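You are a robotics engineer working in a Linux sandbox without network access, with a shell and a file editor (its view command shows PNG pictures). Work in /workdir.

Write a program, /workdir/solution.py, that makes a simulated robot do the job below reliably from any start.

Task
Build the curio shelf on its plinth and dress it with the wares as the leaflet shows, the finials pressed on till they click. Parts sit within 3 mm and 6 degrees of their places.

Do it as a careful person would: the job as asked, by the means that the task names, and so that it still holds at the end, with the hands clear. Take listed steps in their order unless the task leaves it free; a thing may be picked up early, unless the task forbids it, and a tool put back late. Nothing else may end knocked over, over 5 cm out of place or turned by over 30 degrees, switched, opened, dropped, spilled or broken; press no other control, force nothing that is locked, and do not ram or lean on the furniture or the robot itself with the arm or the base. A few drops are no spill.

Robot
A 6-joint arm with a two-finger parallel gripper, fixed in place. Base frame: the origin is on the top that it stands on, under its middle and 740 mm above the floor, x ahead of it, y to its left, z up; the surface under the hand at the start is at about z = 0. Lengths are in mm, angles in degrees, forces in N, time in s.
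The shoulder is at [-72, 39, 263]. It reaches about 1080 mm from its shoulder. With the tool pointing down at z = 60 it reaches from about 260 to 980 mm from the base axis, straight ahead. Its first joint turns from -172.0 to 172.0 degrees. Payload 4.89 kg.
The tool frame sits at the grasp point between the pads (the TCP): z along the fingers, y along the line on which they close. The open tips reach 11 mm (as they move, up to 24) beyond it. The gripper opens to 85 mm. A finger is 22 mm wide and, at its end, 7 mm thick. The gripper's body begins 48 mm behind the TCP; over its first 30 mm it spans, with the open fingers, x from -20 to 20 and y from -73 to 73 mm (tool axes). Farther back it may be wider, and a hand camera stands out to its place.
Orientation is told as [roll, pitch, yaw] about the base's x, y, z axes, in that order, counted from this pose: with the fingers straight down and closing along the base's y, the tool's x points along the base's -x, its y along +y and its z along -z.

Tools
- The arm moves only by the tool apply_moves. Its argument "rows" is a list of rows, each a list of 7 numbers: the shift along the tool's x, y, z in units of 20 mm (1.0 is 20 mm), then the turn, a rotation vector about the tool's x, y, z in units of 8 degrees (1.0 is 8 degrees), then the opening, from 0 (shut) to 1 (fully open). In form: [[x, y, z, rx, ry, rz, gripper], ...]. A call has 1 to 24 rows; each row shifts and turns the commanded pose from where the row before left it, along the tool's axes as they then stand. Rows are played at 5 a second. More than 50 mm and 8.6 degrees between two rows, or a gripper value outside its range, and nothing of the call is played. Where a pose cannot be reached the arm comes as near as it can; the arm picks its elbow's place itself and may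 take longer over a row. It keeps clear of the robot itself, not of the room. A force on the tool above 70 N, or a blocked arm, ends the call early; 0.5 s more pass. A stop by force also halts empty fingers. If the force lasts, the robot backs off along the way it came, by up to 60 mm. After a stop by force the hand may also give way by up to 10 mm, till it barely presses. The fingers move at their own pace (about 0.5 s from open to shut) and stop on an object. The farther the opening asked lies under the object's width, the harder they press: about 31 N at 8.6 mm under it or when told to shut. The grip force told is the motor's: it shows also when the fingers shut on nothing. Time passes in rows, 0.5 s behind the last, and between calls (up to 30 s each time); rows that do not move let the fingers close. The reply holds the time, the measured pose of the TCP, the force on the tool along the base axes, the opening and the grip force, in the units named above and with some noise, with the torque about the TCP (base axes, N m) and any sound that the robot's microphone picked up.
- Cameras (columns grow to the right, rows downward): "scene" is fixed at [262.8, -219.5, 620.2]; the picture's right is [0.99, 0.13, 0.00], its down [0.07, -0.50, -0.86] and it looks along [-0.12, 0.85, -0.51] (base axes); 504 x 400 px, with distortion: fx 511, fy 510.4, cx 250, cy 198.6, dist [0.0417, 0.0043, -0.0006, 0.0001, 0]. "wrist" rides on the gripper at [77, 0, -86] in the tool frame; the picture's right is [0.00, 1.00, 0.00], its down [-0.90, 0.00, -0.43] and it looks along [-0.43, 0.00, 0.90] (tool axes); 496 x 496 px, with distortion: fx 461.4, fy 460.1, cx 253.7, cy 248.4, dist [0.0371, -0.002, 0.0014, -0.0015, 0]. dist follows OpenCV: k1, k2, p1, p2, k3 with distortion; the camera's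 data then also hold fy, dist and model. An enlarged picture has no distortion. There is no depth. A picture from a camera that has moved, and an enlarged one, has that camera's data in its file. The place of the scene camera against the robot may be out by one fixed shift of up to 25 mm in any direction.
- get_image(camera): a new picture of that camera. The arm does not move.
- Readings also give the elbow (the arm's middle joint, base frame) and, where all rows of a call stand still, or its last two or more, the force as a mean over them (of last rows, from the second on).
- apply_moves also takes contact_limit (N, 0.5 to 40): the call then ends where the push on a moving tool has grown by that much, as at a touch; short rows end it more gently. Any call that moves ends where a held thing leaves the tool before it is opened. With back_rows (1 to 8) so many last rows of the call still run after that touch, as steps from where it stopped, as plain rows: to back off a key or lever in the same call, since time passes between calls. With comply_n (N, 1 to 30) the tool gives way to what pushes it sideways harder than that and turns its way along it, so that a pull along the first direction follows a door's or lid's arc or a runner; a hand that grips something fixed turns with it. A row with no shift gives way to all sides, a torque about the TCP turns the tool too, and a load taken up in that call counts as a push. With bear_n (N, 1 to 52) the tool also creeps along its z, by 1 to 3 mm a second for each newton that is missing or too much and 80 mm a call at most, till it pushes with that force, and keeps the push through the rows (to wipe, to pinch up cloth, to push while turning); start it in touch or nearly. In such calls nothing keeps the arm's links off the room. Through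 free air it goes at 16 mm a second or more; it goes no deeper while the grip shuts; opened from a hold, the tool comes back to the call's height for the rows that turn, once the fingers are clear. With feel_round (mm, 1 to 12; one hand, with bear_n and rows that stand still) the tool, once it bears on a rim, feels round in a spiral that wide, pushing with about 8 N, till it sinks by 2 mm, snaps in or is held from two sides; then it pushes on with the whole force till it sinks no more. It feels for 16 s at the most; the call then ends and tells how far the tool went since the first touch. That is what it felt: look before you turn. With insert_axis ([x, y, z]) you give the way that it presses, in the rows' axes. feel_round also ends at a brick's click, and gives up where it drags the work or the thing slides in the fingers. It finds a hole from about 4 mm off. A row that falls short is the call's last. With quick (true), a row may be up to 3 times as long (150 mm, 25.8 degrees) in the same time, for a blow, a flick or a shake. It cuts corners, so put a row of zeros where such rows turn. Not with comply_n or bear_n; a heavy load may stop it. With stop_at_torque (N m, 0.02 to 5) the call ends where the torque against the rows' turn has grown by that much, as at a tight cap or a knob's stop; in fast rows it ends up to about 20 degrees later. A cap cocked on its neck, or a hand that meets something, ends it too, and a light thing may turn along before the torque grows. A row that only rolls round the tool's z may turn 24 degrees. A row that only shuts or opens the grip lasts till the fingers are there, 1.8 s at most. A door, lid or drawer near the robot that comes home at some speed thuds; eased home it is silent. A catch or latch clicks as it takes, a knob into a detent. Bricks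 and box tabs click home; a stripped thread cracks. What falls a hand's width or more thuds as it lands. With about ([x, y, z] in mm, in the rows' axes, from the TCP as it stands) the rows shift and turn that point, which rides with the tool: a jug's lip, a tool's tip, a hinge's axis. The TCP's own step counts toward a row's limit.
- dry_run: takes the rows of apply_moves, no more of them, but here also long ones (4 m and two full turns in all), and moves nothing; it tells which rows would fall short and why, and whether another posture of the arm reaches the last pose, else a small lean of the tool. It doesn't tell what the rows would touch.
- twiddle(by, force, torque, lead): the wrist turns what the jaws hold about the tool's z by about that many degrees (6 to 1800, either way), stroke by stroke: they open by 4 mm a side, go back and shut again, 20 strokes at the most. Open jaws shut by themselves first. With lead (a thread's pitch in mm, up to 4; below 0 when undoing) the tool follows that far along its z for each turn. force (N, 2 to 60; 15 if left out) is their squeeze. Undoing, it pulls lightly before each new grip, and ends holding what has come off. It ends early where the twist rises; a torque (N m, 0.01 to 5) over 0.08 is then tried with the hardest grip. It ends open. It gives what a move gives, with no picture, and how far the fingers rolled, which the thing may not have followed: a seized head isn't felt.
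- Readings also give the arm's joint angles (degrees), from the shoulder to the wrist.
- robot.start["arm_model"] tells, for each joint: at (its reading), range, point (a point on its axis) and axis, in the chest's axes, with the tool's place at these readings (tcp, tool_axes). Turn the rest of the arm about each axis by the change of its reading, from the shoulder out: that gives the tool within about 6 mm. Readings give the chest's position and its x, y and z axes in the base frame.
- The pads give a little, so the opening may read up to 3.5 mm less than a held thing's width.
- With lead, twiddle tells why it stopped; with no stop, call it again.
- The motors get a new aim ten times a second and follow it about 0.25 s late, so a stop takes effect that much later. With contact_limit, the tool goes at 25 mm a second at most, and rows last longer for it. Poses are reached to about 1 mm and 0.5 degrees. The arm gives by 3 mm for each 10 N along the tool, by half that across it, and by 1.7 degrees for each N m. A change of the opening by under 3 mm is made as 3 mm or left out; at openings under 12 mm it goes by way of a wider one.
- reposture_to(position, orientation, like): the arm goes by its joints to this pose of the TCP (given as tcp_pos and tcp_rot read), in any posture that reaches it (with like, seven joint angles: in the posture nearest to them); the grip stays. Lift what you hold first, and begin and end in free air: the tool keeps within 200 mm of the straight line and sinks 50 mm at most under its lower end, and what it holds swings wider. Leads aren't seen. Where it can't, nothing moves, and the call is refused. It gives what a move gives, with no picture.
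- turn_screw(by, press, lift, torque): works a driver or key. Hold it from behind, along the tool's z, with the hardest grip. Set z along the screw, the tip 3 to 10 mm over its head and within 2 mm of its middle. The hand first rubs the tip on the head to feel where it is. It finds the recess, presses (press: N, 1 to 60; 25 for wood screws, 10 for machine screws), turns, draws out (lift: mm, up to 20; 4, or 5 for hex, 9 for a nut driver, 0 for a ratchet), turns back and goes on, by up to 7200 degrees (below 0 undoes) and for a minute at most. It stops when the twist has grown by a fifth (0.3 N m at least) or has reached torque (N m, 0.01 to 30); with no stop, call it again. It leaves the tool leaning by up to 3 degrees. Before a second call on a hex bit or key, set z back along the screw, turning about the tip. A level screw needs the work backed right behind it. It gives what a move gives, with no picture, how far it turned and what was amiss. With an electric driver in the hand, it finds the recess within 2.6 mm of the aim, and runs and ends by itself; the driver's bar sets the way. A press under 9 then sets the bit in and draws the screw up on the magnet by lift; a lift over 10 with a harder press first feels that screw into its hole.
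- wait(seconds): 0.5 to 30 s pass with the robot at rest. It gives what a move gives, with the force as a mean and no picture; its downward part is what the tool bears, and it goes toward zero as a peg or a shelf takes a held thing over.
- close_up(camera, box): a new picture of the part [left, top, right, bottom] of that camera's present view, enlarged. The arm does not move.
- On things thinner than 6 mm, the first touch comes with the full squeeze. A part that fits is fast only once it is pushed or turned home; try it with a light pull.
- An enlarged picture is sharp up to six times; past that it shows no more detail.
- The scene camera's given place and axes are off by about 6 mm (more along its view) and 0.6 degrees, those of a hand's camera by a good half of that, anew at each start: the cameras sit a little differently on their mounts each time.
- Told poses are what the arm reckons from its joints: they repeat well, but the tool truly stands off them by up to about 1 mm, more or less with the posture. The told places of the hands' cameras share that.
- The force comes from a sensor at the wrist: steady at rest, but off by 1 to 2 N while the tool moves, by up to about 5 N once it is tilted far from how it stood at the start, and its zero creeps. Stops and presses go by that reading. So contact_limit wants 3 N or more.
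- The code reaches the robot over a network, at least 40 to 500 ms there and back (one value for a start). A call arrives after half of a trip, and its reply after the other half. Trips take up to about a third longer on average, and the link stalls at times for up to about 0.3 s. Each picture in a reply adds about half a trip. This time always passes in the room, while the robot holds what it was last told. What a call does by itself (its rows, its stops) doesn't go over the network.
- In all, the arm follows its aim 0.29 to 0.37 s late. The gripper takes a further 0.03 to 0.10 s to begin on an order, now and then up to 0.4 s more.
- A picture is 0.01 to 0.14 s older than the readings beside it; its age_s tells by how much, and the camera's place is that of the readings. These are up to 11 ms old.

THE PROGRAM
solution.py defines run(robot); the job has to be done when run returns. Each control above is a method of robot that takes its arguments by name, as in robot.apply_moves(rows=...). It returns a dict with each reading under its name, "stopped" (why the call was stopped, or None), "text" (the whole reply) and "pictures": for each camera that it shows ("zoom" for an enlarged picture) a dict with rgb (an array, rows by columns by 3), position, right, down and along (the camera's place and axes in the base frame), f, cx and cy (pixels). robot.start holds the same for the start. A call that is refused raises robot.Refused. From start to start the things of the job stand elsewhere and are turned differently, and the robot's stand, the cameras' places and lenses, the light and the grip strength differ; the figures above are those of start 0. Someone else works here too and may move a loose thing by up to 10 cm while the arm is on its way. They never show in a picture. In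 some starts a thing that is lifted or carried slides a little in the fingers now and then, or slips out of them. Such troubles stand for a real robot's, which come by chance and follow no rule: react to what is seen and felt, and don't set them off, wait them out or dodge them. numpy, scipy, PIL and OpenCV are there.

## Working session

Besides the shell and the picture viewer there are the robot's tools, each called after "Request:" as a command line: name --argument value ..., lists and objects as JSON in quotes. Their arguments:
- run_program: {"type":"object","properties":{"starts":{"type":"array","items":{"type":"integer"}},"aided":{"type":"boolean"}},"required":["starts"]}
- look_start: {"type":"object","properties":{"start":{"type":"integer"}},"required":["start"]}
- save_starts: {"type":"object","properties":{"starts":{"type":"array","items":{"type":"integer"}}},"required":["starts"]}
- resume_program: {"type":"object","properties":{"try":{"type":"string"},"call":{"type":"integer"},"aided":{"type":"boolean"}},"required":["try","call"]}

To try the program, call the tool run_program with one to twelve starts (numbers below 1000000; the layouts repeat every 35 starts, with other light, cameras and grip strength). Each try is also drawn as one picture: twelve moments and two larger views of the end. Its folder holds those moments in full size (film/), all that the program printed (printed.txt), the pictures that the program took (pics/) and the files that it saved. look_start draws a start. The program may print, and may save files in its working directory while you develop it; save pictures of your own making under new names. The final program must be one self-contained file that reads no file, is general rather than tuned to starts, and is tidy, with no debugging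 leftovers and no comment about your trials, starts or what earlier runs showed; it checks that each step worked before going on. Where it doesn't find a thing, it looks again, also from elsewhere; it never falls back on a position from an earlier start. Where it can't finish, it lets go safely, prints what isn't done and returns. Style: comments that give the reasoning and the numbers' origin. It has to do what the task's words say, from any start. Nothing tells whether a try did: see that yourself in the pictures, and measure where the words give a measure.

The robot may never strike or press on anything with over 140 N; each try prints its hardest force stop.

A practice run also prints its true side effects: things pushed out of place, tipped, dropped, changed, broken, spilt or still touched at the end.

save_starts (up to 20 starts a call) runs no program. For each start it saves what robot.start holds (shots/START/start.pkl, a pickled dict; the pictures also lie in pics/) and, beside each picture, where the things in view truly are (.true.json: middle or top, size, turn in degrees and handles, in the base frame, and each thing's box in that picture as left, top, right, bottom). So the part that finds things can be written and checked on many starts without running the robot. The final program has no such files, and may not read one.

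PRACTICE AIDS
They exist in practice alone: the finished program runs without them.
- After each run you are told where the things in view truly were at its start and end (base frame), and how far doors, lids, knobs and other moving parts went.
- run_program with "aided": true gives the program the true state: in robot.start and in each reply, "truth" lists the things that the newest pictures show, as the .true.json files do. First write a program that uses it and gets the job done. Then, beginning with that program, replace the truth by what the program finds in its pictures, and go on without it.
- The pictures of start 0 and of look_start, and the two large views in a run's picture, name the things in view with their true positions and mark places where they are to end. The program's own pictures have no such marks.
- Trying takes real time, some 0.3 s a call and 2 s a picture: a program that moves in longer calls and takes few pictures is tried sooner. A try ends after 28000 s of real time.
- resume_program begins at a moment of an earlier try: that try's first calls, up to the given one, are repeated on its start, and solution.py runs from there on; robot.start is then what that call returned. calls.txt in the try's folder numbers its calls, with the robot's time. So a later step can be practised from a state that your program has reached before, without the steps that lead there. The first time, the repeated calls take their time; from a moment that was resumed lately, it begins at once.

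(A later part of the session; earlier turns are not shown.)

Request:
run_program --starts '[172,173,174,175,176,177,178,179,180,181,182,183]' --aided true

```text
start 172: the program ran to its end; ended at 1324 s after 782 calls; force stops 0; side effects: none; picture: runs/064_start172/film.png
truly, at the start (base frame, mm): shelf plinth middle [122.0, -517.0, 11.0], turned 11.0 degrees; medium upright middle [362.0, -314.0, 48.0], turned -85.0 degrees; medium upright middle [368.0, -378.0, 48.0], turned -85.0 degrees; tallest upright middle [357.0, -251.0, 73.0], turned -85.0 degrees; short upright middle [371.0, -410.0, 38.0], turned -85.0 degrees; tall upright middle [360.0, -282.0, 63.0], turned -85.0 degrees; short upright middle [365.0, -346.0, 38.0], turned -85.0 degrees; long shelf board middle [130.0, -777.0, 5.0], turned 4.0 degrees; short shelf board middle [371.0, -803.0, 5.0], turned -92.0 degrees; top shelf board middle [420.0, -598.0, 9.0], turned -95.0 degrees; show cup middle [44.0, -374.0, 14.0], turned -165.0 degrees; show cup middle [231.0, -328.0, 14.0], turned 93.0 degrees; show cup middle [322.0, -498.0, 14.0], turned 97.0 degrees; bud vase middle [172.0, -249.0, 40.0], turned 20.0 degrees; show teapot middle [270.0, -913.0, 25.0], turned -130.0 degrees; show teapot lid middle [304.0, -691.0, 14.0], turned -25.0 degrees
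truly, at the end (base frame, mm): shelf plinth middle [122.0, -517.0, 11.0], turned 11.0 degrees; medium upright middle [4.0, -540.0, 52.0], turned 11.0 degrees; medium upright middle [122.0, -517.0, 52.0], turned -169.0 degrees; tallest upright middle [239.0, -495.0, 77.0], turned -169.0 degrees; short upright middle [172.0, -508.0, 162.0], turned -169.0 degrees; tall upright middle [31.0, -535.0, 137.0], turned -169.0 degrees; short upright middle [145.0, -513.0, 112.0], turned -169.0 degrees; long shelf board middle [74.0, -527.0, 87.0], turned 11.0 degrees; short shelf board middle [193.0, -504.0, 137.0], turned 11.0 degrees; top shelf board middle [101.0, -521.0, 191.0], turned -169.0 degrees; show cup middle [63.0, -527.0, 33.0], turned -113.0 degrees; show cup middle [79.0, -526.0, 103.0], turned 25.0 degrees; show cup middle [208.0, -502.0, 153.0], turned 147.0 degrees; bud vase middle [182.0, -506.0, 59.0], turned -47.0 degrees; show teapot middle [95.0, -523.0, 214.0], turned 11.0 degrees; show teapot lid middle [102.0, -522.0, 243.0], turned -51.0 degrees
Trying again: test drop long board.
Trying again: the left finial isn't where it was.
The shelf is built and dressed.
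calls 783 real 1147 cpu 165

start 173: the program ran to its end; ended at 1528 s after 878 calls; force stops 0; side effects: none; picture: runs/064_start173/film.png
truly, at the start (base frame, mm): shelf plinth middle [488.0, -120.0, 11.0], turned -35.0 degrees; medium upright middle [414.0, 144.0, 48.0], turned -54.0 degrees; medium upright middle [452.0, 93.0, 48.0], turned -54.0 degrees; tallest upright middle [376.0, 196.0, 73.0], turned -54.0 degrees; short upright middle [471.0, 67.0, 38.0], turned -54.0 degrees; tall upright middle [395.0, 170.0, 63.0], turned -54.0 degrees; short upright middle [433.0, 119.0, 38.0], turned -54.0 degrees; long shelf board middle [776.0, -312.0, 5.0], turned -13.0 degrees; short shelf board middle [813.0, -177.0, 5.0], turned -45.0 degrees; top shelf board middle [621.0, -40.0, 9.0], turned -41.0 degrees; show cup middle [306.0, -182.0, 14.0], turned -112.0 degrees; show cup middle [224.0, -61.0, 14.0], turned 10.0 degrees; show cup middle [417.0, -321.0, 14.0], turned -77.0 degrees; bud vase middle [467.0, 225.0, 40.0], turned -38.0 degrees; show teapot middle [548.0, -495.0, 25.0], turned 144.0 degrees; show teapot lid middle [422.0, -222.0, 14.0], turned 117.0 degrees
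truly, at the end (base frame, mm): shelf plinth middle [488.0, -120.0, 11.0], turned -35.0 degrees; medium upright middle [389.0, -52.0, 52.0], turned -34.0 degrees; medium upright middle [488.0, -120.0, 52.0], turned -35.0 degrees; tallest upright middle [587.0, -188.0, 77.0], turned -34.0 degrees; short upright middle [471.0, 67.0, 38.0], turned -54.0 degrees; tall upright middle [412.0, -68.0, 137.0], turned -35.0 degrees; short upright middle [433.0, 119.0, 38.0], turned -54.0 degrees; long shelf board middle [448.0, -93.0, 87.0], turned -35.0 degrees; short shelf board middle [813.0, -177.0, 5.0], turned -45.0 degrees; top shelf board middle [621.0, -40.0, 9.0], turned -41.0 degrees; show cup middle [439.0, -86.0, 33.0], turned -67.0 degrees; show cup middle [165.0, -33.0, 14.0], turned 111.0 degrees; show cup middle [417.0, -321.0, 14.0], turned -77.0 degrees; bud vase middle [539.0, -155.0, 59.0], turned -71.0 degrees; show teapot middle [548.0, -495.0, 25.0], turned 144.0 degrees; show teapot lid middle [422.0, -222.0, 14.0], turned 117.0 degrees
Trying again: test drop left medium upright.
Trying again: the left medium upright doesn't go into its place.
Trying again: test drop white cup.
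Stopping: there is no way to take the white cup.
Not in place: white cup, lower short upright, short board, upper short upright, blue cup, top board, left finial, right finial, teapot, lid.
calls 879 real 1507 cpu 387

start 174: the program ran to its end; ended at 1602 s after 911 calls; force stops 0; side effects: none; picture: runs/064_start174/film.png
truly, at the start (base frame, mm): shelf plinth middle [269.0, -557.0, 11.0], turned -86.0 degrees; medium upright middle [411.0, -278.0, 48.0], turned -79.0 degrees; medium upright middle [423.0, -341.0, 48.0], turned -79.0 degrees; tallest upright middle [399.0, -215.0, 73.0], turned -79.0 degrees; short upright middle [430.0, -373.0, 38.0], turned -79.0 degrees; tall upright middle [405.0, -247.0, 63.0], turned -79.0 degrees; short upright middle [417.0, -310.0, 38.0], turned -79.0 degrees; long shelf board middle [370.0, -775.0, 5.0], turned -92.0 degrees; short shelf board middle [450.0, -750.0, 5.0], turned -90.0 degrees; top shelf board middle [391.0, -527.0, 9.0], turned -85.0 degrees; show cup middle [221.0, -339.0, 14.0], turned -133.0 degrees; show cup middle [208.0, -246.0, 14.0], turned -163.0 degrees; bud vase middle [87.0, -473.0, 40.0], turned 174.0 degrees; show teapot middle [180.0, -789.0, 25.0], turned 104.0 degrees; show teapot lid middle [297.0, -843.0, 14.0], turned -112.0 degrees; brass finial middle [330.0, -940.0, 8.0], turned -162.0 degrees
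truly, at the end (base frame, mm): shelf plinth middle [269.0, -557.0, 11.0], turned -86.0 degrees; medium upright middle [260.0, -438.0, 52.0], turned 94.0 degrees; medium upright middle [269.0, -558.0, 52.0], turned 94.0 degrees; tallest upright middle [277.0, -677.0, 77.0], turned -86.0 degrees; short upright middle [273.0, -609.0, 162.0], turned 94.0 degrees; tall upright middle [263.0, -466.0, 137.0], turned -86.0 degrees; short upright middle [271.0, -582.0, 112.0], turned -86.0 degrees; long shelf board middle [266.0, -510.0, 87.0], turned -86.0 degrees; short shelf board middle [274.0, -630.0, 137.0], turned -86.0 degrees; top shelf board middle [268.0, -537.0, 191.0], turned -86.0 degrees; show cup middle [266.0, -514.0, 103.0], turned 94.0 degrees; show cup middle [276.0, -646.0, 153.0], turned -138.0 degrees; bud vase middle [273.0, -619.0, 59.0], turned -153.0 degrees; show teapot middle [267.0, -531.0, 214.0], turned -87.0 degrees; show teapot lid middle [267.0, -538.0, 243.0], turned -101.0 degrees; brass finial middle [262.0, -448.0, 204.0], turned -159.0 degrees
Trying again: test drop left medium upright.
Trying again: test drop middle medium upright.
Trying again: test drop tallest upright.
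Trying again: test drop upper short upright.
Trying again: test drop right finial.
The shelf is built and dressed.
calls 912 real 1414 cpu 235

start 175: the program ran to its end; ended at 1382 s after 917 calls; force stops 0; side effects: none; picture: runs/064_start175/film.png
truly, at the start (base frame, mm): shelf plinth middle [241.0, 595.0, 11.0], turned 47.0 degrees; medium upright middle [-28.0, 507.0, 48.0], turned 56.0 degrees; medium upright middle [8.0, 560.0, 48.0], turned 56.0 degrees; tallest upright middle [-64.0, 454.0, 73.0], turned 56.0 degrees; short upright middle [25.0, 587.0, 38.0], turned 56.0 degrees; tall upright middle [-46.0, 480.0, 63.0], turned 56.0 degrees; short upright middle [-10.0, 533.0, 38.0], turned 56.0 degrees; long shelf board middle [415.0, 858.0, 5.0], turned -127.0 degrees; short shelf board middle [262.0, 869.0, 5.0], turned 47.0 degrees; top shelf board middle [108.0, 731.0, 9.0], turned 46.0 degrees; show cup middle [-202.0, 488.0, 14.0], turned -48.0 degrees; show cup middle [-120.0, 569.0, 14.0], turned -108.0 degrees; show cup middle [127.0, 413.0, 14.0], turned 82.0 degrees; bud vase middle [344.0, 562.0, 40.0], turned 63.0 degrees; show teapot middle [522.0, 727.0, 25.0], turned -107.0 degrees; show teapot lid middle [479.0, 804.0, 14.0], turned -39.0 degrees
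truly, at the end (base frame, mm): shelf plinth middle [241.0, 595.0, 11.0], turned 47.0 degrees; medium upright middle [160.0, 507.0, 52.0], turned -133.0 degrees; medium upright middle [241.0, 595.0, 52.0], turned 47.0 degrees; tallest upright middle [322.0, 683.0, 77.0], turned 48.0 degrees; short upright middle [276.0, 633.0, 162.0], turned 47.0 degrees; tall upright middle [179.0, 527.0, 137.0], turned 47.0 degrees; short upright middle [257.0, 613.0, 112.0], turned 48.0 degrees; long shelf board middle [209.0, 560.0, 87.0], turned 48.0 degrees; short shelf board middle [290.0, 649.0, 137.0], turned 47.0 degrees; top shelf board middle [228.0, 580.0, 191.0], turned 47.0 degrees; show cup middle [195.0, 554.0, 35.0], turned -84.0 degrees; show cup middle [210.0, 562.0, 103.0], turned 19.0 degrees; show cup middle [300.0, 660.0, 153.0], turned 94.0 degrees; bud vase middle [283.0, 640.0, 59.0], turned 72.0 degrees; show teapot middle [223.0, 575.0, 214.0], turned 47.0 degrees; show teapot lid middle [228.0, 580.0, 243.0], turned -12.0 degrees
Trying again: test drop long board.
Trying again: test drop teapot.
Trying again: test drop lid.
The shelf is built and dressed.
calls 918 real 1274 cpu 201

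start 176: the program ran to its end; ended at 1432 s after 937 calls; force stops 0; side effects: none; picture: runs/064_start176/film.png
truly, at the start (base frame, mm): shelf plinth middle [63.0, -612.0, 11.0], turned 173.0 degrees; medium upright middle [416.0, -305.0, 48.0], turned -103.0 degrees; medium upright middle [402.0, -368.0, 48.0], turned -103.0 degrees; tallest upright middle [430.0, -243.0, 73.0], turned -103.0 degrees; short upright middle [395.0, -399.0, 38.0], turned -103.0 degrees; tall upright middle [423.0, -274.0, 63.0], turned -103.0 degrees; short upright middle [409.0, -337.0, 38.0], turned -103.0 degrees; long shelf board middle [382.0, -828.0, 5.0], turned -86.0 degrees; short shelf board middle [517.0, -883.0, 5.0], turned -32.0 degrees; top shelf board middle [417.0, -597.0, 9.0], turned -97.0 degrees; show cup middle [251.0, -466.0, 14.0], turned -96.0 degrees; show cup middle [269.0, -363.0, 14.0], turned 163.0 degrees; show cup middle [34.0, -464.0, 14.0], turned -30.0 degrees; bud vase middle [303.0, -248.0, 40.0], turned 119.0 degrees; show teapot middle [230.0, -784.0, 25.0], turned 157.0 degrees; brass finial middle [52.0, -846.0, 8.0], turned -105.0 degrees
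truly, at the end (base frame, mm): shelf plinth middle [63.0, -612.0, 11.0], turned 173.0 degrees; medium upright middle [182.0, -626.0, 52.0], turned 174.0 degrees; medium upright middle [63.0, -612.0, 52.0], turned 173.0 degrees; tallest upright middle [-56.0, -599.0, 77.0], turned 173.0 degrees; short upright middle [12.0, -608.0, 162.0], turned 173.0 degrees; tall upright middle [155.0, -623.0, 137.0], turned -6.0 degrees; short upright middle [40.0, -610.0, 112.0], turned 173.0 degrees; long shelf board middle [111.0, -618.0, 87.0], turned 174.0 degrees; short shelf board middle [-9.0, -605.0, 137.0], turned 173.0 degrees; top shelf board middle [84.0, -615.0, 191.0], turned 174.0 degrees; show cup middle [123.0, -620.0, 33.0], turned -163.0 degrees; show cup middle [107.0, -616.0, 103.0], turned -123.0 degrees; show cup middle [-23.0, -604.0, 153.0], turned 3.0 degrees; bud vase middle [1.0, -606.0, 59.0], turned 28.0 degrees; show teapot middle [90.0, -616.0, 214.0], turned 174.0 degrees; show teapot lid middle [83.0, -616.0, 243.0], turned 164.0 degrees
Trying again: test drop tallest upright.
Trying again: the tallest upright slipped out of the fingers.
Trying again: the short board slipped out of the fingers.
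Trying again: test drop left finial.
The shelf is built and dressed.
calls 938 real 1330 cpu 216

start 177: the program ran to its end; ended at 1607 s after 808 calls; force stops 0; side effects: none; picture: runs/064_start177/film.png
truly, at the start (base frame, mm): shelf plinth middle [131.0, -632.0, 11.0], turned 167.0 degrees; medium upright middle [358.0, -271.0, 48.0], turned -97.0 degrees; medium upright middle [350.0, -334.0, 48.0], turned -97.0 degrees; tallest upright middle [366.0, -207.0, 73.0], turned -97.0 degrees; short upright middle [346.0, -366.0, 38.0], turned -97.0 degrees; tall upright middle [362.0, -239.0, 63.0], turned -97.0 degrees; short upright middle [354.0, -302.0, 38.0], turned -97.0 degrees; long shelf board middle [354.0, -831.0, 5.0], turned -89.0 degrees; short shelf board middle [450.0, -800.0, 5.0], turned -90.0 degrees; top shelf board middle [370.0, -594.0, 9.0], turned -73.0 degrees; show cup middle [162.0, -505.0, 14.0], turned 49.0 degrees; show cup middle [159.0, -368.0, 14.0], turned -140.0 degrees; show cup middle [253.0, -367.0, 14.0], turned 28.0 degrees; bud vase middle [207.0, -284.0, 40.0], turned 124.0 degrees; show teapot middle [204.0, -842.0, 25.0], turned -139.0 degrees; show teapot lid middle [258.0, -932.0, 14.0], turned 13.0 degrees
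truly, at the end (base frame, mm): shelf plinth middle [131.0, -632.0, 11.0], turned 167.0 degrees; medium upright middle [248.0, -660.0, 52.0], turned 167.0 degrees; medium upright middle [131.0, -632.0, 52.0], turned -13.0 degrees; tallest upright middle [14.0, -605.0, 77.0], turned 167.0 degrees; short upright middle [81.0, -621.0, 162.0], turned -13.0 degrees; tall upright middle [221.0, -653.0, 137.0], turned -13.0 degrees; short upright middle [108.0, -627.0, 112.0], turned -13.0 degrees; long shelf board middle [178.0, -643.0, 87.0], turned 167.0 degrees; short shelf board middle [61.0, -616.0, 137.0], turned 167.0 degrees; top shelf board middle [152.0, -637.0, 191.0], turned -13.0 degrees; show cup middle [189.0, -646.0, 33.0], turned 114.0 degrees; show cup middle [174.0, -642.0, 103.0], turned -70.0 degrees; show cup middle [46.0, -613.0, 153.0], turned 93.0 degrees; bud vase middle [69.0, -618.0, 59.0], turned 53.0 degrees; show teapot middle [158.0, -638.0, 214.0], turned 167.0 degrees; show teapot lid middle [151.0, -636.0, 243.0], turned -72.0 degrees
Trying again: test drop red cup.
Trying again: test drop lower short upright.
The shelf is built and dressed.
calls 809 real 1373 cpu 215

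start 178: the program ran to its end; ended at 1828 s after 982 calls; force stops 0; side effects: none; picture: runs/064_start178/film.png
truly, at the start (base frame, mm): shelf plinth middle [508.0, -184.0, 11.0], turned -50.0 degrees; medium upright middle [406.0, 109.0, 48.0], turned -44.0 degrees; medium upright middle [452.0, 64.0, 48.0], turned -44.0 degrees; tallest upright middle [360.0, 153.0, 73.0], turned -44.0 degrees; short upright middle [475.0, 42.0, 38.0], turned -44.0 degrees; tall upright middle [383.0, 131.0, 63.0], turned -44.0 degrees; short upright middle [429.0, 87.0, 38.0], turned -44.0 degrees; long shelf board middle [753.0, -239.0, 5.0], turned -44.0 degrees; short shelf board middle [906.0, -218.0, 5.0], turned 153.0 degrees; top shelf board middle [623.0, -47.0, 9.0], turned -51.0 degrees; show cup middle [300.0, -58.0, 14.0], turned 57.0 degrees; show cup middle [365.0, -220.0, 14.0], turned 141.0 degrees; show cup middle [478.0, -327.0, 14.0], turned 121.0 degrees; bud vase middle [437.0, 203.0, 40.0], turned 152.0 degrees; show teapot middle [646.0, -396.0, 25.0], turned -147.0 degrees; show teapot lid middle [533.0, -374.0, 14.0], turned 148.0 degrees
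truly, at the end (base frame, mm): shelf plinth middle [508.0, -184.0, 11.0], turned -50.0 degrees; tallest upright middle [585.0, -276.0, 77.0], turned -50.0 degrees; short upright middle [542.0, -224.0, 162.0], turned -50.0 degrees; tall upright middle [450.0, -113.0, 137.0], turned -50.0 degrees; short shelf board middle [555.0, -240.0, 137.0], turned -50.0 degrees; top shelf board middle [496.0, -168.0, 191.0], turned -50.0 degrees; show cup middle [564.0, -252.0, 153.0], turned -73.0 degrees; bud vase middle [548.0, -232.0, 59.0], turned 109.0 degrees; show teapot middle [492.0, -164.0, 214.0], turned -50.0 degrees; show teapot lid middle [496.0, -169.0, 243.0], turned 103.0 degrees; brass finial middle [554.0, -238.0, 204.0], turned 25.0 degrees
Trying again: the red cup isn't where it was.
Trying again: test drop vase.
Trying again: the long board slipped out of the fingers.
Trying again: test drop lid.
The shelf is built and dressed.
calls 983 real 1435 cpu 243

start 179: the program ran to its end; ended at 2175 s after 1256 calls; force stops 0; side effects: none; picture: runs/064_start179/film.png
truly, at the start (base frame, mm): shelf plinth middle [162.0, -504.0, 11.0], turned -11.0 degrees; medium upright middle [384.0, -325.0, 48.0], turned -75.0 degrees; medium upright middle [401.0, -386.0, 48.0], turned -75.0 degrees; tallest upright middle [367.0, -263.0, 73.0], turned -75.0 degrees; short upright middle [410.0, -417.0, 38.0], turned -75.0 degrees; tall upright middle [376.0, -294.0, 63.0], turned -75.0 degrees; short upright middle [393.0, -356.0, 38.0], turned -75.0 degrees; long shelf board middle [317.0, -764.0, 5.0], turned -87.0 degrees; short shelf board middle [405.0, -817.0, 5.0], turned -84.0 degrees; top shelf board middle [431.0, -586.0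, 9.0], turned -89.0 degrees; show cup middle [123.0, -620.0, 14.0], turned 103.0 degrees; show cup middle [200.0, -384.0, 14.0], turned -59.0 degrees; show cup middle [204.0, -643.0, 14.0], turned -59.0 degrees; bud vase middle [212.0, -296.0, 40.0], turned 68.0 degrees; show teapot middle [59.0, -768.0, 25.0], turned 59.0 degrees; show teapot lid middle [239.0, -874.0, 14.0], turned 171.0 degrees
truly, at the end (base frame, mm): shelf plinth middle [162.0, -504.0, 11.0], turned -11.0 degrees; medium upright middle [44.0, -482.0, 52.0], turned -11.0 degrees; medium upright middle [162.0, -504.0, 52.0], turned -10.0 degrees; tallest upright middle [280.0, -526.0, 77.0], turned -11.0 degrees; short upright middle [213.0, -514.0, 162.0], turned -10.0 degrees; tall upright middle [72.0, -488.0, 137.0], turned 169.0 degrees; short upright middle [186.0, -509.0, 112.0], turned -10.0 degrees; long shelf board middle [115.0, -496.0, 87.0], turned -10.0 degrees; short shelf board middle [234.0, -517.0, 137.0], turned -10.0 degrees; top shelf board middle [143.0, -501.0, 191.0], turned -10.0 degrees; show cup middle [103.0, -493.0, 33.0], turned 41.0 degrees; show cup middle [119.0, -496.0, 103.0], turned -149.0 degrees; show cup middle [248.0, -520.0, 153.0], turned -133.0 degrees; bud vase middle [223.0, -516.0, 59.0], turned 137.0 degrees; show teapot middle [137.0, -500.0, 214.0], turned -10.0 degrees; show teapot lid middle [143.0, -502.0, 243.0], turned 158.0 degrees
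Trying again: test drop lower short upright.
Trying again: test drop short board.
Trying again: test drop blue cup.
Trying again: the fingers met something on their way to the blue cup.
Trying again: test drop left finial.
Trying again: test drop right finial.
Trying again: test drop teapot.
Trying again: test drop lid.
The shelf is built and dressed.
calls 1257 real 1652 cpu 327

start 180: the program ran to its end; ended at 1336 s after 767 calls; force stops 0; side effects: none; picture: runs/064_start180/film.png
truly, at the start (base frame, mm): shelf plinth middle [592.0, -225.0, 11.0], turned -44.0 degrees; medium upright middle [518.0, 63.0, 48.0], turned -40.0 degrees; medium upright middle [567.0, 21.0, 48.0], turned -40.0 degrees; tallest upright middle [469.0, 104.0, 73.0], turned -40.0 degrees; short upright middle [592.0, 1.0, 38.0], turned -40.0 degrees; tall upright middle [494.0, 83.0, 63.0], turned -40.0 degrees; short upright middle [543.0, 42.0, 38.0], turned -40.0 degrees; long shelf board middle [862.0, -379.0, 5.0], turned -54.0 degrees; short shelf board middle [880.0, -252.0, 5.0], turned -40.0 degrees; top shelf board middle [715.0, -128.0, 9.0], turned -60.0 degrees; show cup middle [499.0, -303.0, 14.0], turned -34.0 degrees; show cup middle [425.0, -251.0, 14.0], turned 141.0 degrees; show cup middle [392.0, 19.0, 14.0], turned -11.0 degrees; bud vase middle [312.0, -108.0, 40.0], turned -116.0 degrees; show teapot middle [640.0, -441.0, 25.0], turned 10.0 degrees; show teapot lid middle [807.0, -539.0, 14.0], turned -172.0 degrees
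truly, at the end (base frame, mm): shelf plinth middle [592.0, -225.0, 11.0], turned -44.0 degrees; medium upright middle [507.0, -141.0, 52.0], turned 136.0 degrees; medium upright middle [592.0, -225.0, 52.0], turned -44.0 degrees; tallest upright middle [678.0, -309.0, 77.0], turned -44.0 degrees; short upright middle [630.0, -260.0, 162.0], turned -44.0 degrees; tall upright middle [527.0, -161.0, 137.0], turned -44.0 degrees; short upright middle [610.0, -241.0, 112.0], turned -44.0 degrees; long shelf board middle [558.0, -191.0, 87.0], turned -44.0 degrees; short shelf board middle [645.0, -275.0, 137.0], turned -44.0 degrees; top shelf board middle [579.0, -210.0, 191.0], turned -44.0 degrees; show cup middle [550.0, -183.0, 33.0], turned -12.0 degrees; show cup middle [561.0, -194.0, 103.0], turned -41.0 degrees; show cup middle [655.0, -286.0, 153.0], turned -95.0 degrees; bud vase middle [637.0, -269.0, 59.0], turned 2.0 degrees; show teapot middle [574.0, -205.0, 214.0], turned -45.0 degrees; show teapot lid middle [578.0, -210.0, 243.0], turned -161.0 degrees
Trying again: test drop tall upright.
Trying again: the short board isn't where it was.
The shelf is built and dressed.
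calls 768 real 1280 cpu 210

start 181: the program ran to its end; ended at 1376 s after 811 calls; force stops 0; side effects: none; picture: runs/064_start181/film.png
truly, at the start (base frame, mm): shelf plinth middle [143.0, -651.0, 11.0], turned 159.0 degrees; medium upright middle [375.0, -301.0, 48.0], turned -102.0 degrees; medium upright middle [361.0, -364.0, 48.0], turned -102.0 degrees; tallest upright middle [388.0, -239.0, 73.0], turned -102.0 degrees; short upright middle [355.0, -395.0, 38.0], turned -102.0 degrees; tall upright middle [381.0, -270.0, 63.0], turned -102.0 degrees; short upright middle [368.0, -332.0, 38.0], turned -102.0 degrees; long shelf board middle [347.0, -853.0, 5.0], turned -85.0 degrees; short shelf board middle [556.0, -830.0, 5.0], turned -16.0 degrees; top shelf board middle [385.0, -562.0, 9.0], turned -92.0 degrees; show cup middle [97.0, -456.0, 14.0], turned -33.0 degrees; show cup middle [263.0, -403.0, 14.0], turned 15.0 degrees; show cup middle [265.0, -499.0, 14.0], turned 31.0 degrees; bud vase middle [206.0, -292.0, 40.0], turned 122.0 degrees; show teapot middle [232.0, -812.0, 25.0], turned -168.0 degrees; show teapot lid middle [177.0, -523.0, 14.0], turned 99.0 degrees
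truly, at the end (base frame, mm): shelf plinth middle [143.0, -651.0, 11.0], turned 159.0 degrees; medium upright middle [255.0, -694.0, 52.0], turned 159.0 degrees; medium upright middle [143.0, -651.0, 52.0], turned -21.0 degrees; tallest upright middle [31.0, -609.0, 77.0], turned 159.0 degrees; short upright middle [95.0, -633.0, 162.0], turned -21.0 degrees; tall upright middle [229.0, -684.0, 137.0], turned -21.0 degrees; short upright middle [121.0, -643.0, 112.0], turned -21.0 degrees; long shelf board middle [188.0, -668.0, 87.0], turned 159.0 degrees; short shelf board middle [76.0, -625.0, 137.0], turned 160.0 degrees; top shelf board middle [163.0, -659.0, 191.0], turned -21.0 degrees; show cup middle [200.0, -672.0, 33.0], turned 26.0 degrees; show cup middle [185.0, -667.0, 103.0], turned 29.0 degrees; show cup middle [62.0, -621.0, 153.0], turned 87.0 degrees; bud vase middle [85.0, -629.0, 59.0], turned 23.0 degrees; show teapot middle [169.0, -660.0, 214.0], turned 161.0 degrees; show teapot lid middle [162.0, -658.0, 243.0], turned 104.0 degrees
Trying again: test drop tallest upright.
Trying again: test drop left finial.
The shelf is built and dressed.
calls 812 real 1263 cpu 187

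start 182: the program ran to its end; ended at 1360 s after 825 calls; force stops 0; side effects: none; picture: runs/064_start182/film.png
truly, at the start (base frame, mm): shelf plinth middle [260.0, -580.0, 11.0], turned -90.0 degrees; medium upright middle [386.0, -337.0, 48.0], turned -76.0 degrees; medium upright middle [401.0, -399.0, 48.0], turned -76.0 degrees; tallest upright middle [370.0, -275.0, 73.0], turned -76.0 degrees; short upright middle [409.0, -430.0, 38.0], turned -76.0 degrees; tall upright middle [378.0, -306.0, 63.0], turned -76.0 degrees; short upright middle [393.0, -368.0, 38.0], turned -76.0 degrees; long shelf board middle [384.0, -822.0, 5.0], turned -91.0 degrees; short shelf board middle [538.0, -884.0, 5.0], turned 166.0 degrees; top shelf board middle [412.0, -597.0, 9.0], turned -80.0 degrees; show cup middle [131.0, -556.0, 14.0], turned -169.0 degrees; show cup middle [216.0, -355.0, 14.0], turned -145.0 degrees; show cup middle [225.0, -255.0, 14.0], turned -165.0 degrees; bud vase middle [64.0, -421.0, 40.0], turned -166.0 degrees; show teapot middle [51.0, -669.0, 25.0], turned -122.0 degrees; show teapot lid middle [303.0, -797.0, 14.0], turned -148.0 degrees
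truly, at the end (base frame, mm): shelf plinth middle [260.0, -580.0, 11.0], turned -90.0 degrees; medium upright middle [260.0, -460.0, 52.0], turned -90.0 degrees; medium upright middle [260.0, -580.0, 52.0], turned -90.0 degrees; tallest upright middle [260.0, -700.0, 77.0], turned -90.0 degrees; short upright middle [260.0, -631.0, 162.0], turned -90.0 degrees; tall upright middle [260.0, -488.0, 137.0], turned -90.0 degrees; short upright middle [260.0, -604.0, 112.0], turned -90.0 degrees; long shelf board middle [260.0, -532.0, 87.0], turned -90.0 degrees; short shelf board middle [260.0, -653.0, 137.0], turned -90.0 degrees; top shelf board middle [261.0, -559.0, 191.0], turned -90.0 degrees; show cup middle [261.0, -521.0, 33.0], turned -158.0 degrees; show cup middle [261.0, -535.0, 103.0], turned 27.0 degrees; bud vase middle [260.0, -642.0, 59.0], turned -90.0 degrees; show teapot middle [261.0, -553.0, 214.0], turned -90.0 degrees; show teapot lid middle [261.0, -559.0, 243.0], turned -128.0 degrees; brass finial middle [261.0, -649.0, 204.0], turned 130.0 degrees
Trying again: test drop left medium upright.
Trying again: test drop tall upright.
Trying again: test drop lid.
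The shelf is built and dressed.
calls 826 real 1244 cpu 202

start 183: the program ran to its end; ended at 1401 s after 877 calls; force stops 0; side effects: none; picture: runs/064_start183/film.png
truly, at the start (base frame, mm): shelf plinth middle [248.0, 598.0, 11.0], turned 46.0 degrees; medium upright middle [-41.0, 529.0, 48.0], turned 26.0 degrees; medium upright middle [16.0, 556.0, 48.0], turned 26.0 degrees; tallest upright middle [-99.0, 501.0, 73.0], turned 26.0 degrees; short upright middle [45.0, 570.0, 38.0], turned 26.0 degrees; tall upright middle [-70.0, 515.0, 63.0], turned 26.0 degrees; short upright middle [-13.0, 543.0, 38.0], turned 26.0 degrees; long shelf board middle [356.0, 866.0, 5.0], turned 46.0 degrees; short shelf board middle [247.0, 884.0, 5.0], turned 45.0 degrees; top shelf board middle [136.0, 710.0, 9.0], turned 45.0 degrees; show cup middle [292.0, 417.0, 14.0], turned -34.0 degrees; show cup middle [136.0, 285.0, 14.0], turned -140.0 degrees; show cup middle [62.0, 431.0, 14.0], turned -140.0 degrees; bud vase middle [199.0, 399.0, 40.0], turned 114.0 degrees; show teapot middle [433.0, 778.0, 25.0], turned -104.0 degrees; show teapot lid middle [405.0, 627.0, 14.0], turned 59.0 degrees
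truly, at the end (base frame, mm): shelf plinth middle [248.0, 598.0, 11.0], turned 46.0 degrees; medium upright middle [163.0, 512.0, 52.0], turned -135.0 degrees; medium upright middle [248.0, 598.0, 52.0], turned -135.0 degrees; tallest upright middle [332.0, 683.0, 77.0], turned 46.0 degrees; short upright middle [284.0, 634.0, 162.0], turned -135.0 degrees; tall upright middle [183.0, 532.0, 137.0], turned 45.0 degrees; short upright middle [265.0, 615.0, 112.0], turned 46.0 degrees; long shelf board middle [214.0, 563.0, 87.0], turned 45.0 degrees; short shelf board middle [299.0, 650.0, 137.0], turned 46.0 degrees; top shelf board middle [234.0, 583.0, 191.0], turned 45.0 degrees; show cup middle [205.0, 555.0, 33.0], turned -24.0 degrees; show cup middle [217.0, 567.0, 103.0], turned -119.0 degrees; show cup middle [308.0, 660.0, 153.0], turned -138.0 degrees; bud vase middle [291.0, 643.0, 59.0], turned 118.0 degrees; show teapot middle [230.0, 578.0, 214.0], turned 46.0 degrees; show teapot lid middle [234.0, 583.0, 243.0], turned 16.0 degrees
Trying again: test drop middle medium upright.
Trying again: test drop white cup.
Trying again: test drop short board.
Trying again: test drop upper short upright.
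Trying again: the teapot slipped out of the fingers.
The shelf is built and dressed.
calls 878 real 1275 cpu 198
```

```bash
cd /workdir/dev; ls; wc -l *.py | tail -3; python3 ok3.py 064 2>&1 | tail -40
```

```text
a_shapes.py
b_vision.py
bias.py
bound.pkl
build.sh
c_arm.py
d_world.py
drops.py
dv.py
e1.py
e2.py
e3.py
e_job.py
ed.py
final.py
last.py
lib0.py
m1.py
m2.py
m3.py
m4.py
mont.py
mount20.pkl
moved.py
multi.py
ok.py
ok2.py
ok3.py
ov.py
ov2.py
ov3.py
p1.py
p10.py
p11.py
p12.py
p13.py
p14.py
p15.py
p2.py
p3.py
p4.py
p5.py
p55.py
p6.py
p7.py
p8.py
p9.py
placed.py
refit.py
resume.py
rs.py
shapefit.py
slides.py
t1.py
t10.py
t11.py
t12.py
t13.py
t14.py
t15.py
t16.py
t2.py
t20.py
t21.py
t22.py
t23.py
t24.py
t25.py
t26.py
t27.py
t28.py
t29.py
t3.py
t30.py
t31.py
t32.py
t33.py
t34.py
t35.py
t36.py
t37.py
t38.py
t39.py
t4.py
t40.py
t41.py
t42.py
t43.py
t44.py
t45.py
t46.py
t47.py
t48.py
t49.py
t5.py
t50.py
t51.py
t52.py
t53.py
t54.py
t55.py
t56.py
t57.py
t58.py
t59.py
t6.py
t60.py
t61.py
t62.py
t63.py
t64.py
t65.py
t66.py
t67.py
t68.py
t69.py
t7.py
t70.py
t71.py
t72.py
t73.py
t74.py
t75.py
t76.py
t77.py
t78.py
t79.py
t8.py
t80.py
t81.py
t82.py
t83.py
t84.py
t85.py
t86.py
t87.py
t88.py
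t89.py
t9.py
t90.py
t91.py
t92.py
t93.py
t94.py
t95.py
top.py
tr.sh
unused.py
util.py
wrap.py
x1.py
x2.py
x3.py
x4.py
x5.py
x6.py
x7.py
x8.py
xdrop.py
    37 x8.py
    22 xdrop.py
  6217 total
064_start172 worst 2.1 brass finial@-110 MISSING; brass finial@70 MISSING
064_start173 worst 0.9 short upright@24 MISSING; short upright@52 MISSING; short shelf board@73 MISSING; top shelf board@-20 MISSING; show cup@-44 MISSING; show cup@88 MISSING; show teapot@-26.5 MISSING; show teapot lid@-20 MISSING; brass finial@-110 MI
064_start174 worst 1.5 brass finial@70 MISSING
064_start175 worst 5.8 show cup@-60 [-1.4  5.7  1.7] tilt 12 yaw 0 (call 917/918); brass finial@-110 MISSING; brass finial@70 MISSING
064_start176 worst 2.1 brass finial@-110 MISSING
064_start177 worst 1.6 brass finial@-110 MISSING; brass finial@70 MISSING
064_start178 worst 1.2 brass finial@-110 MISSING; brass finial@70 MISSING
064_start179 worst 1.8 brass finial@-110 MISSING; brass finial@70 MISSING
064_start180 worst 1.8 brass finial@-110 MISSING; brass finial@70 MISSING
064_start181 worst 1.7 brass finial@-110 MISSING; brass finial@70 MISSING
064_start182 worst 1.6 brass finial@-110 MISSING; brass finial@70 MISSING
064_start183 worst 2.0 brass finial@-110 MISSING; brass finial@70 MISSING
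```

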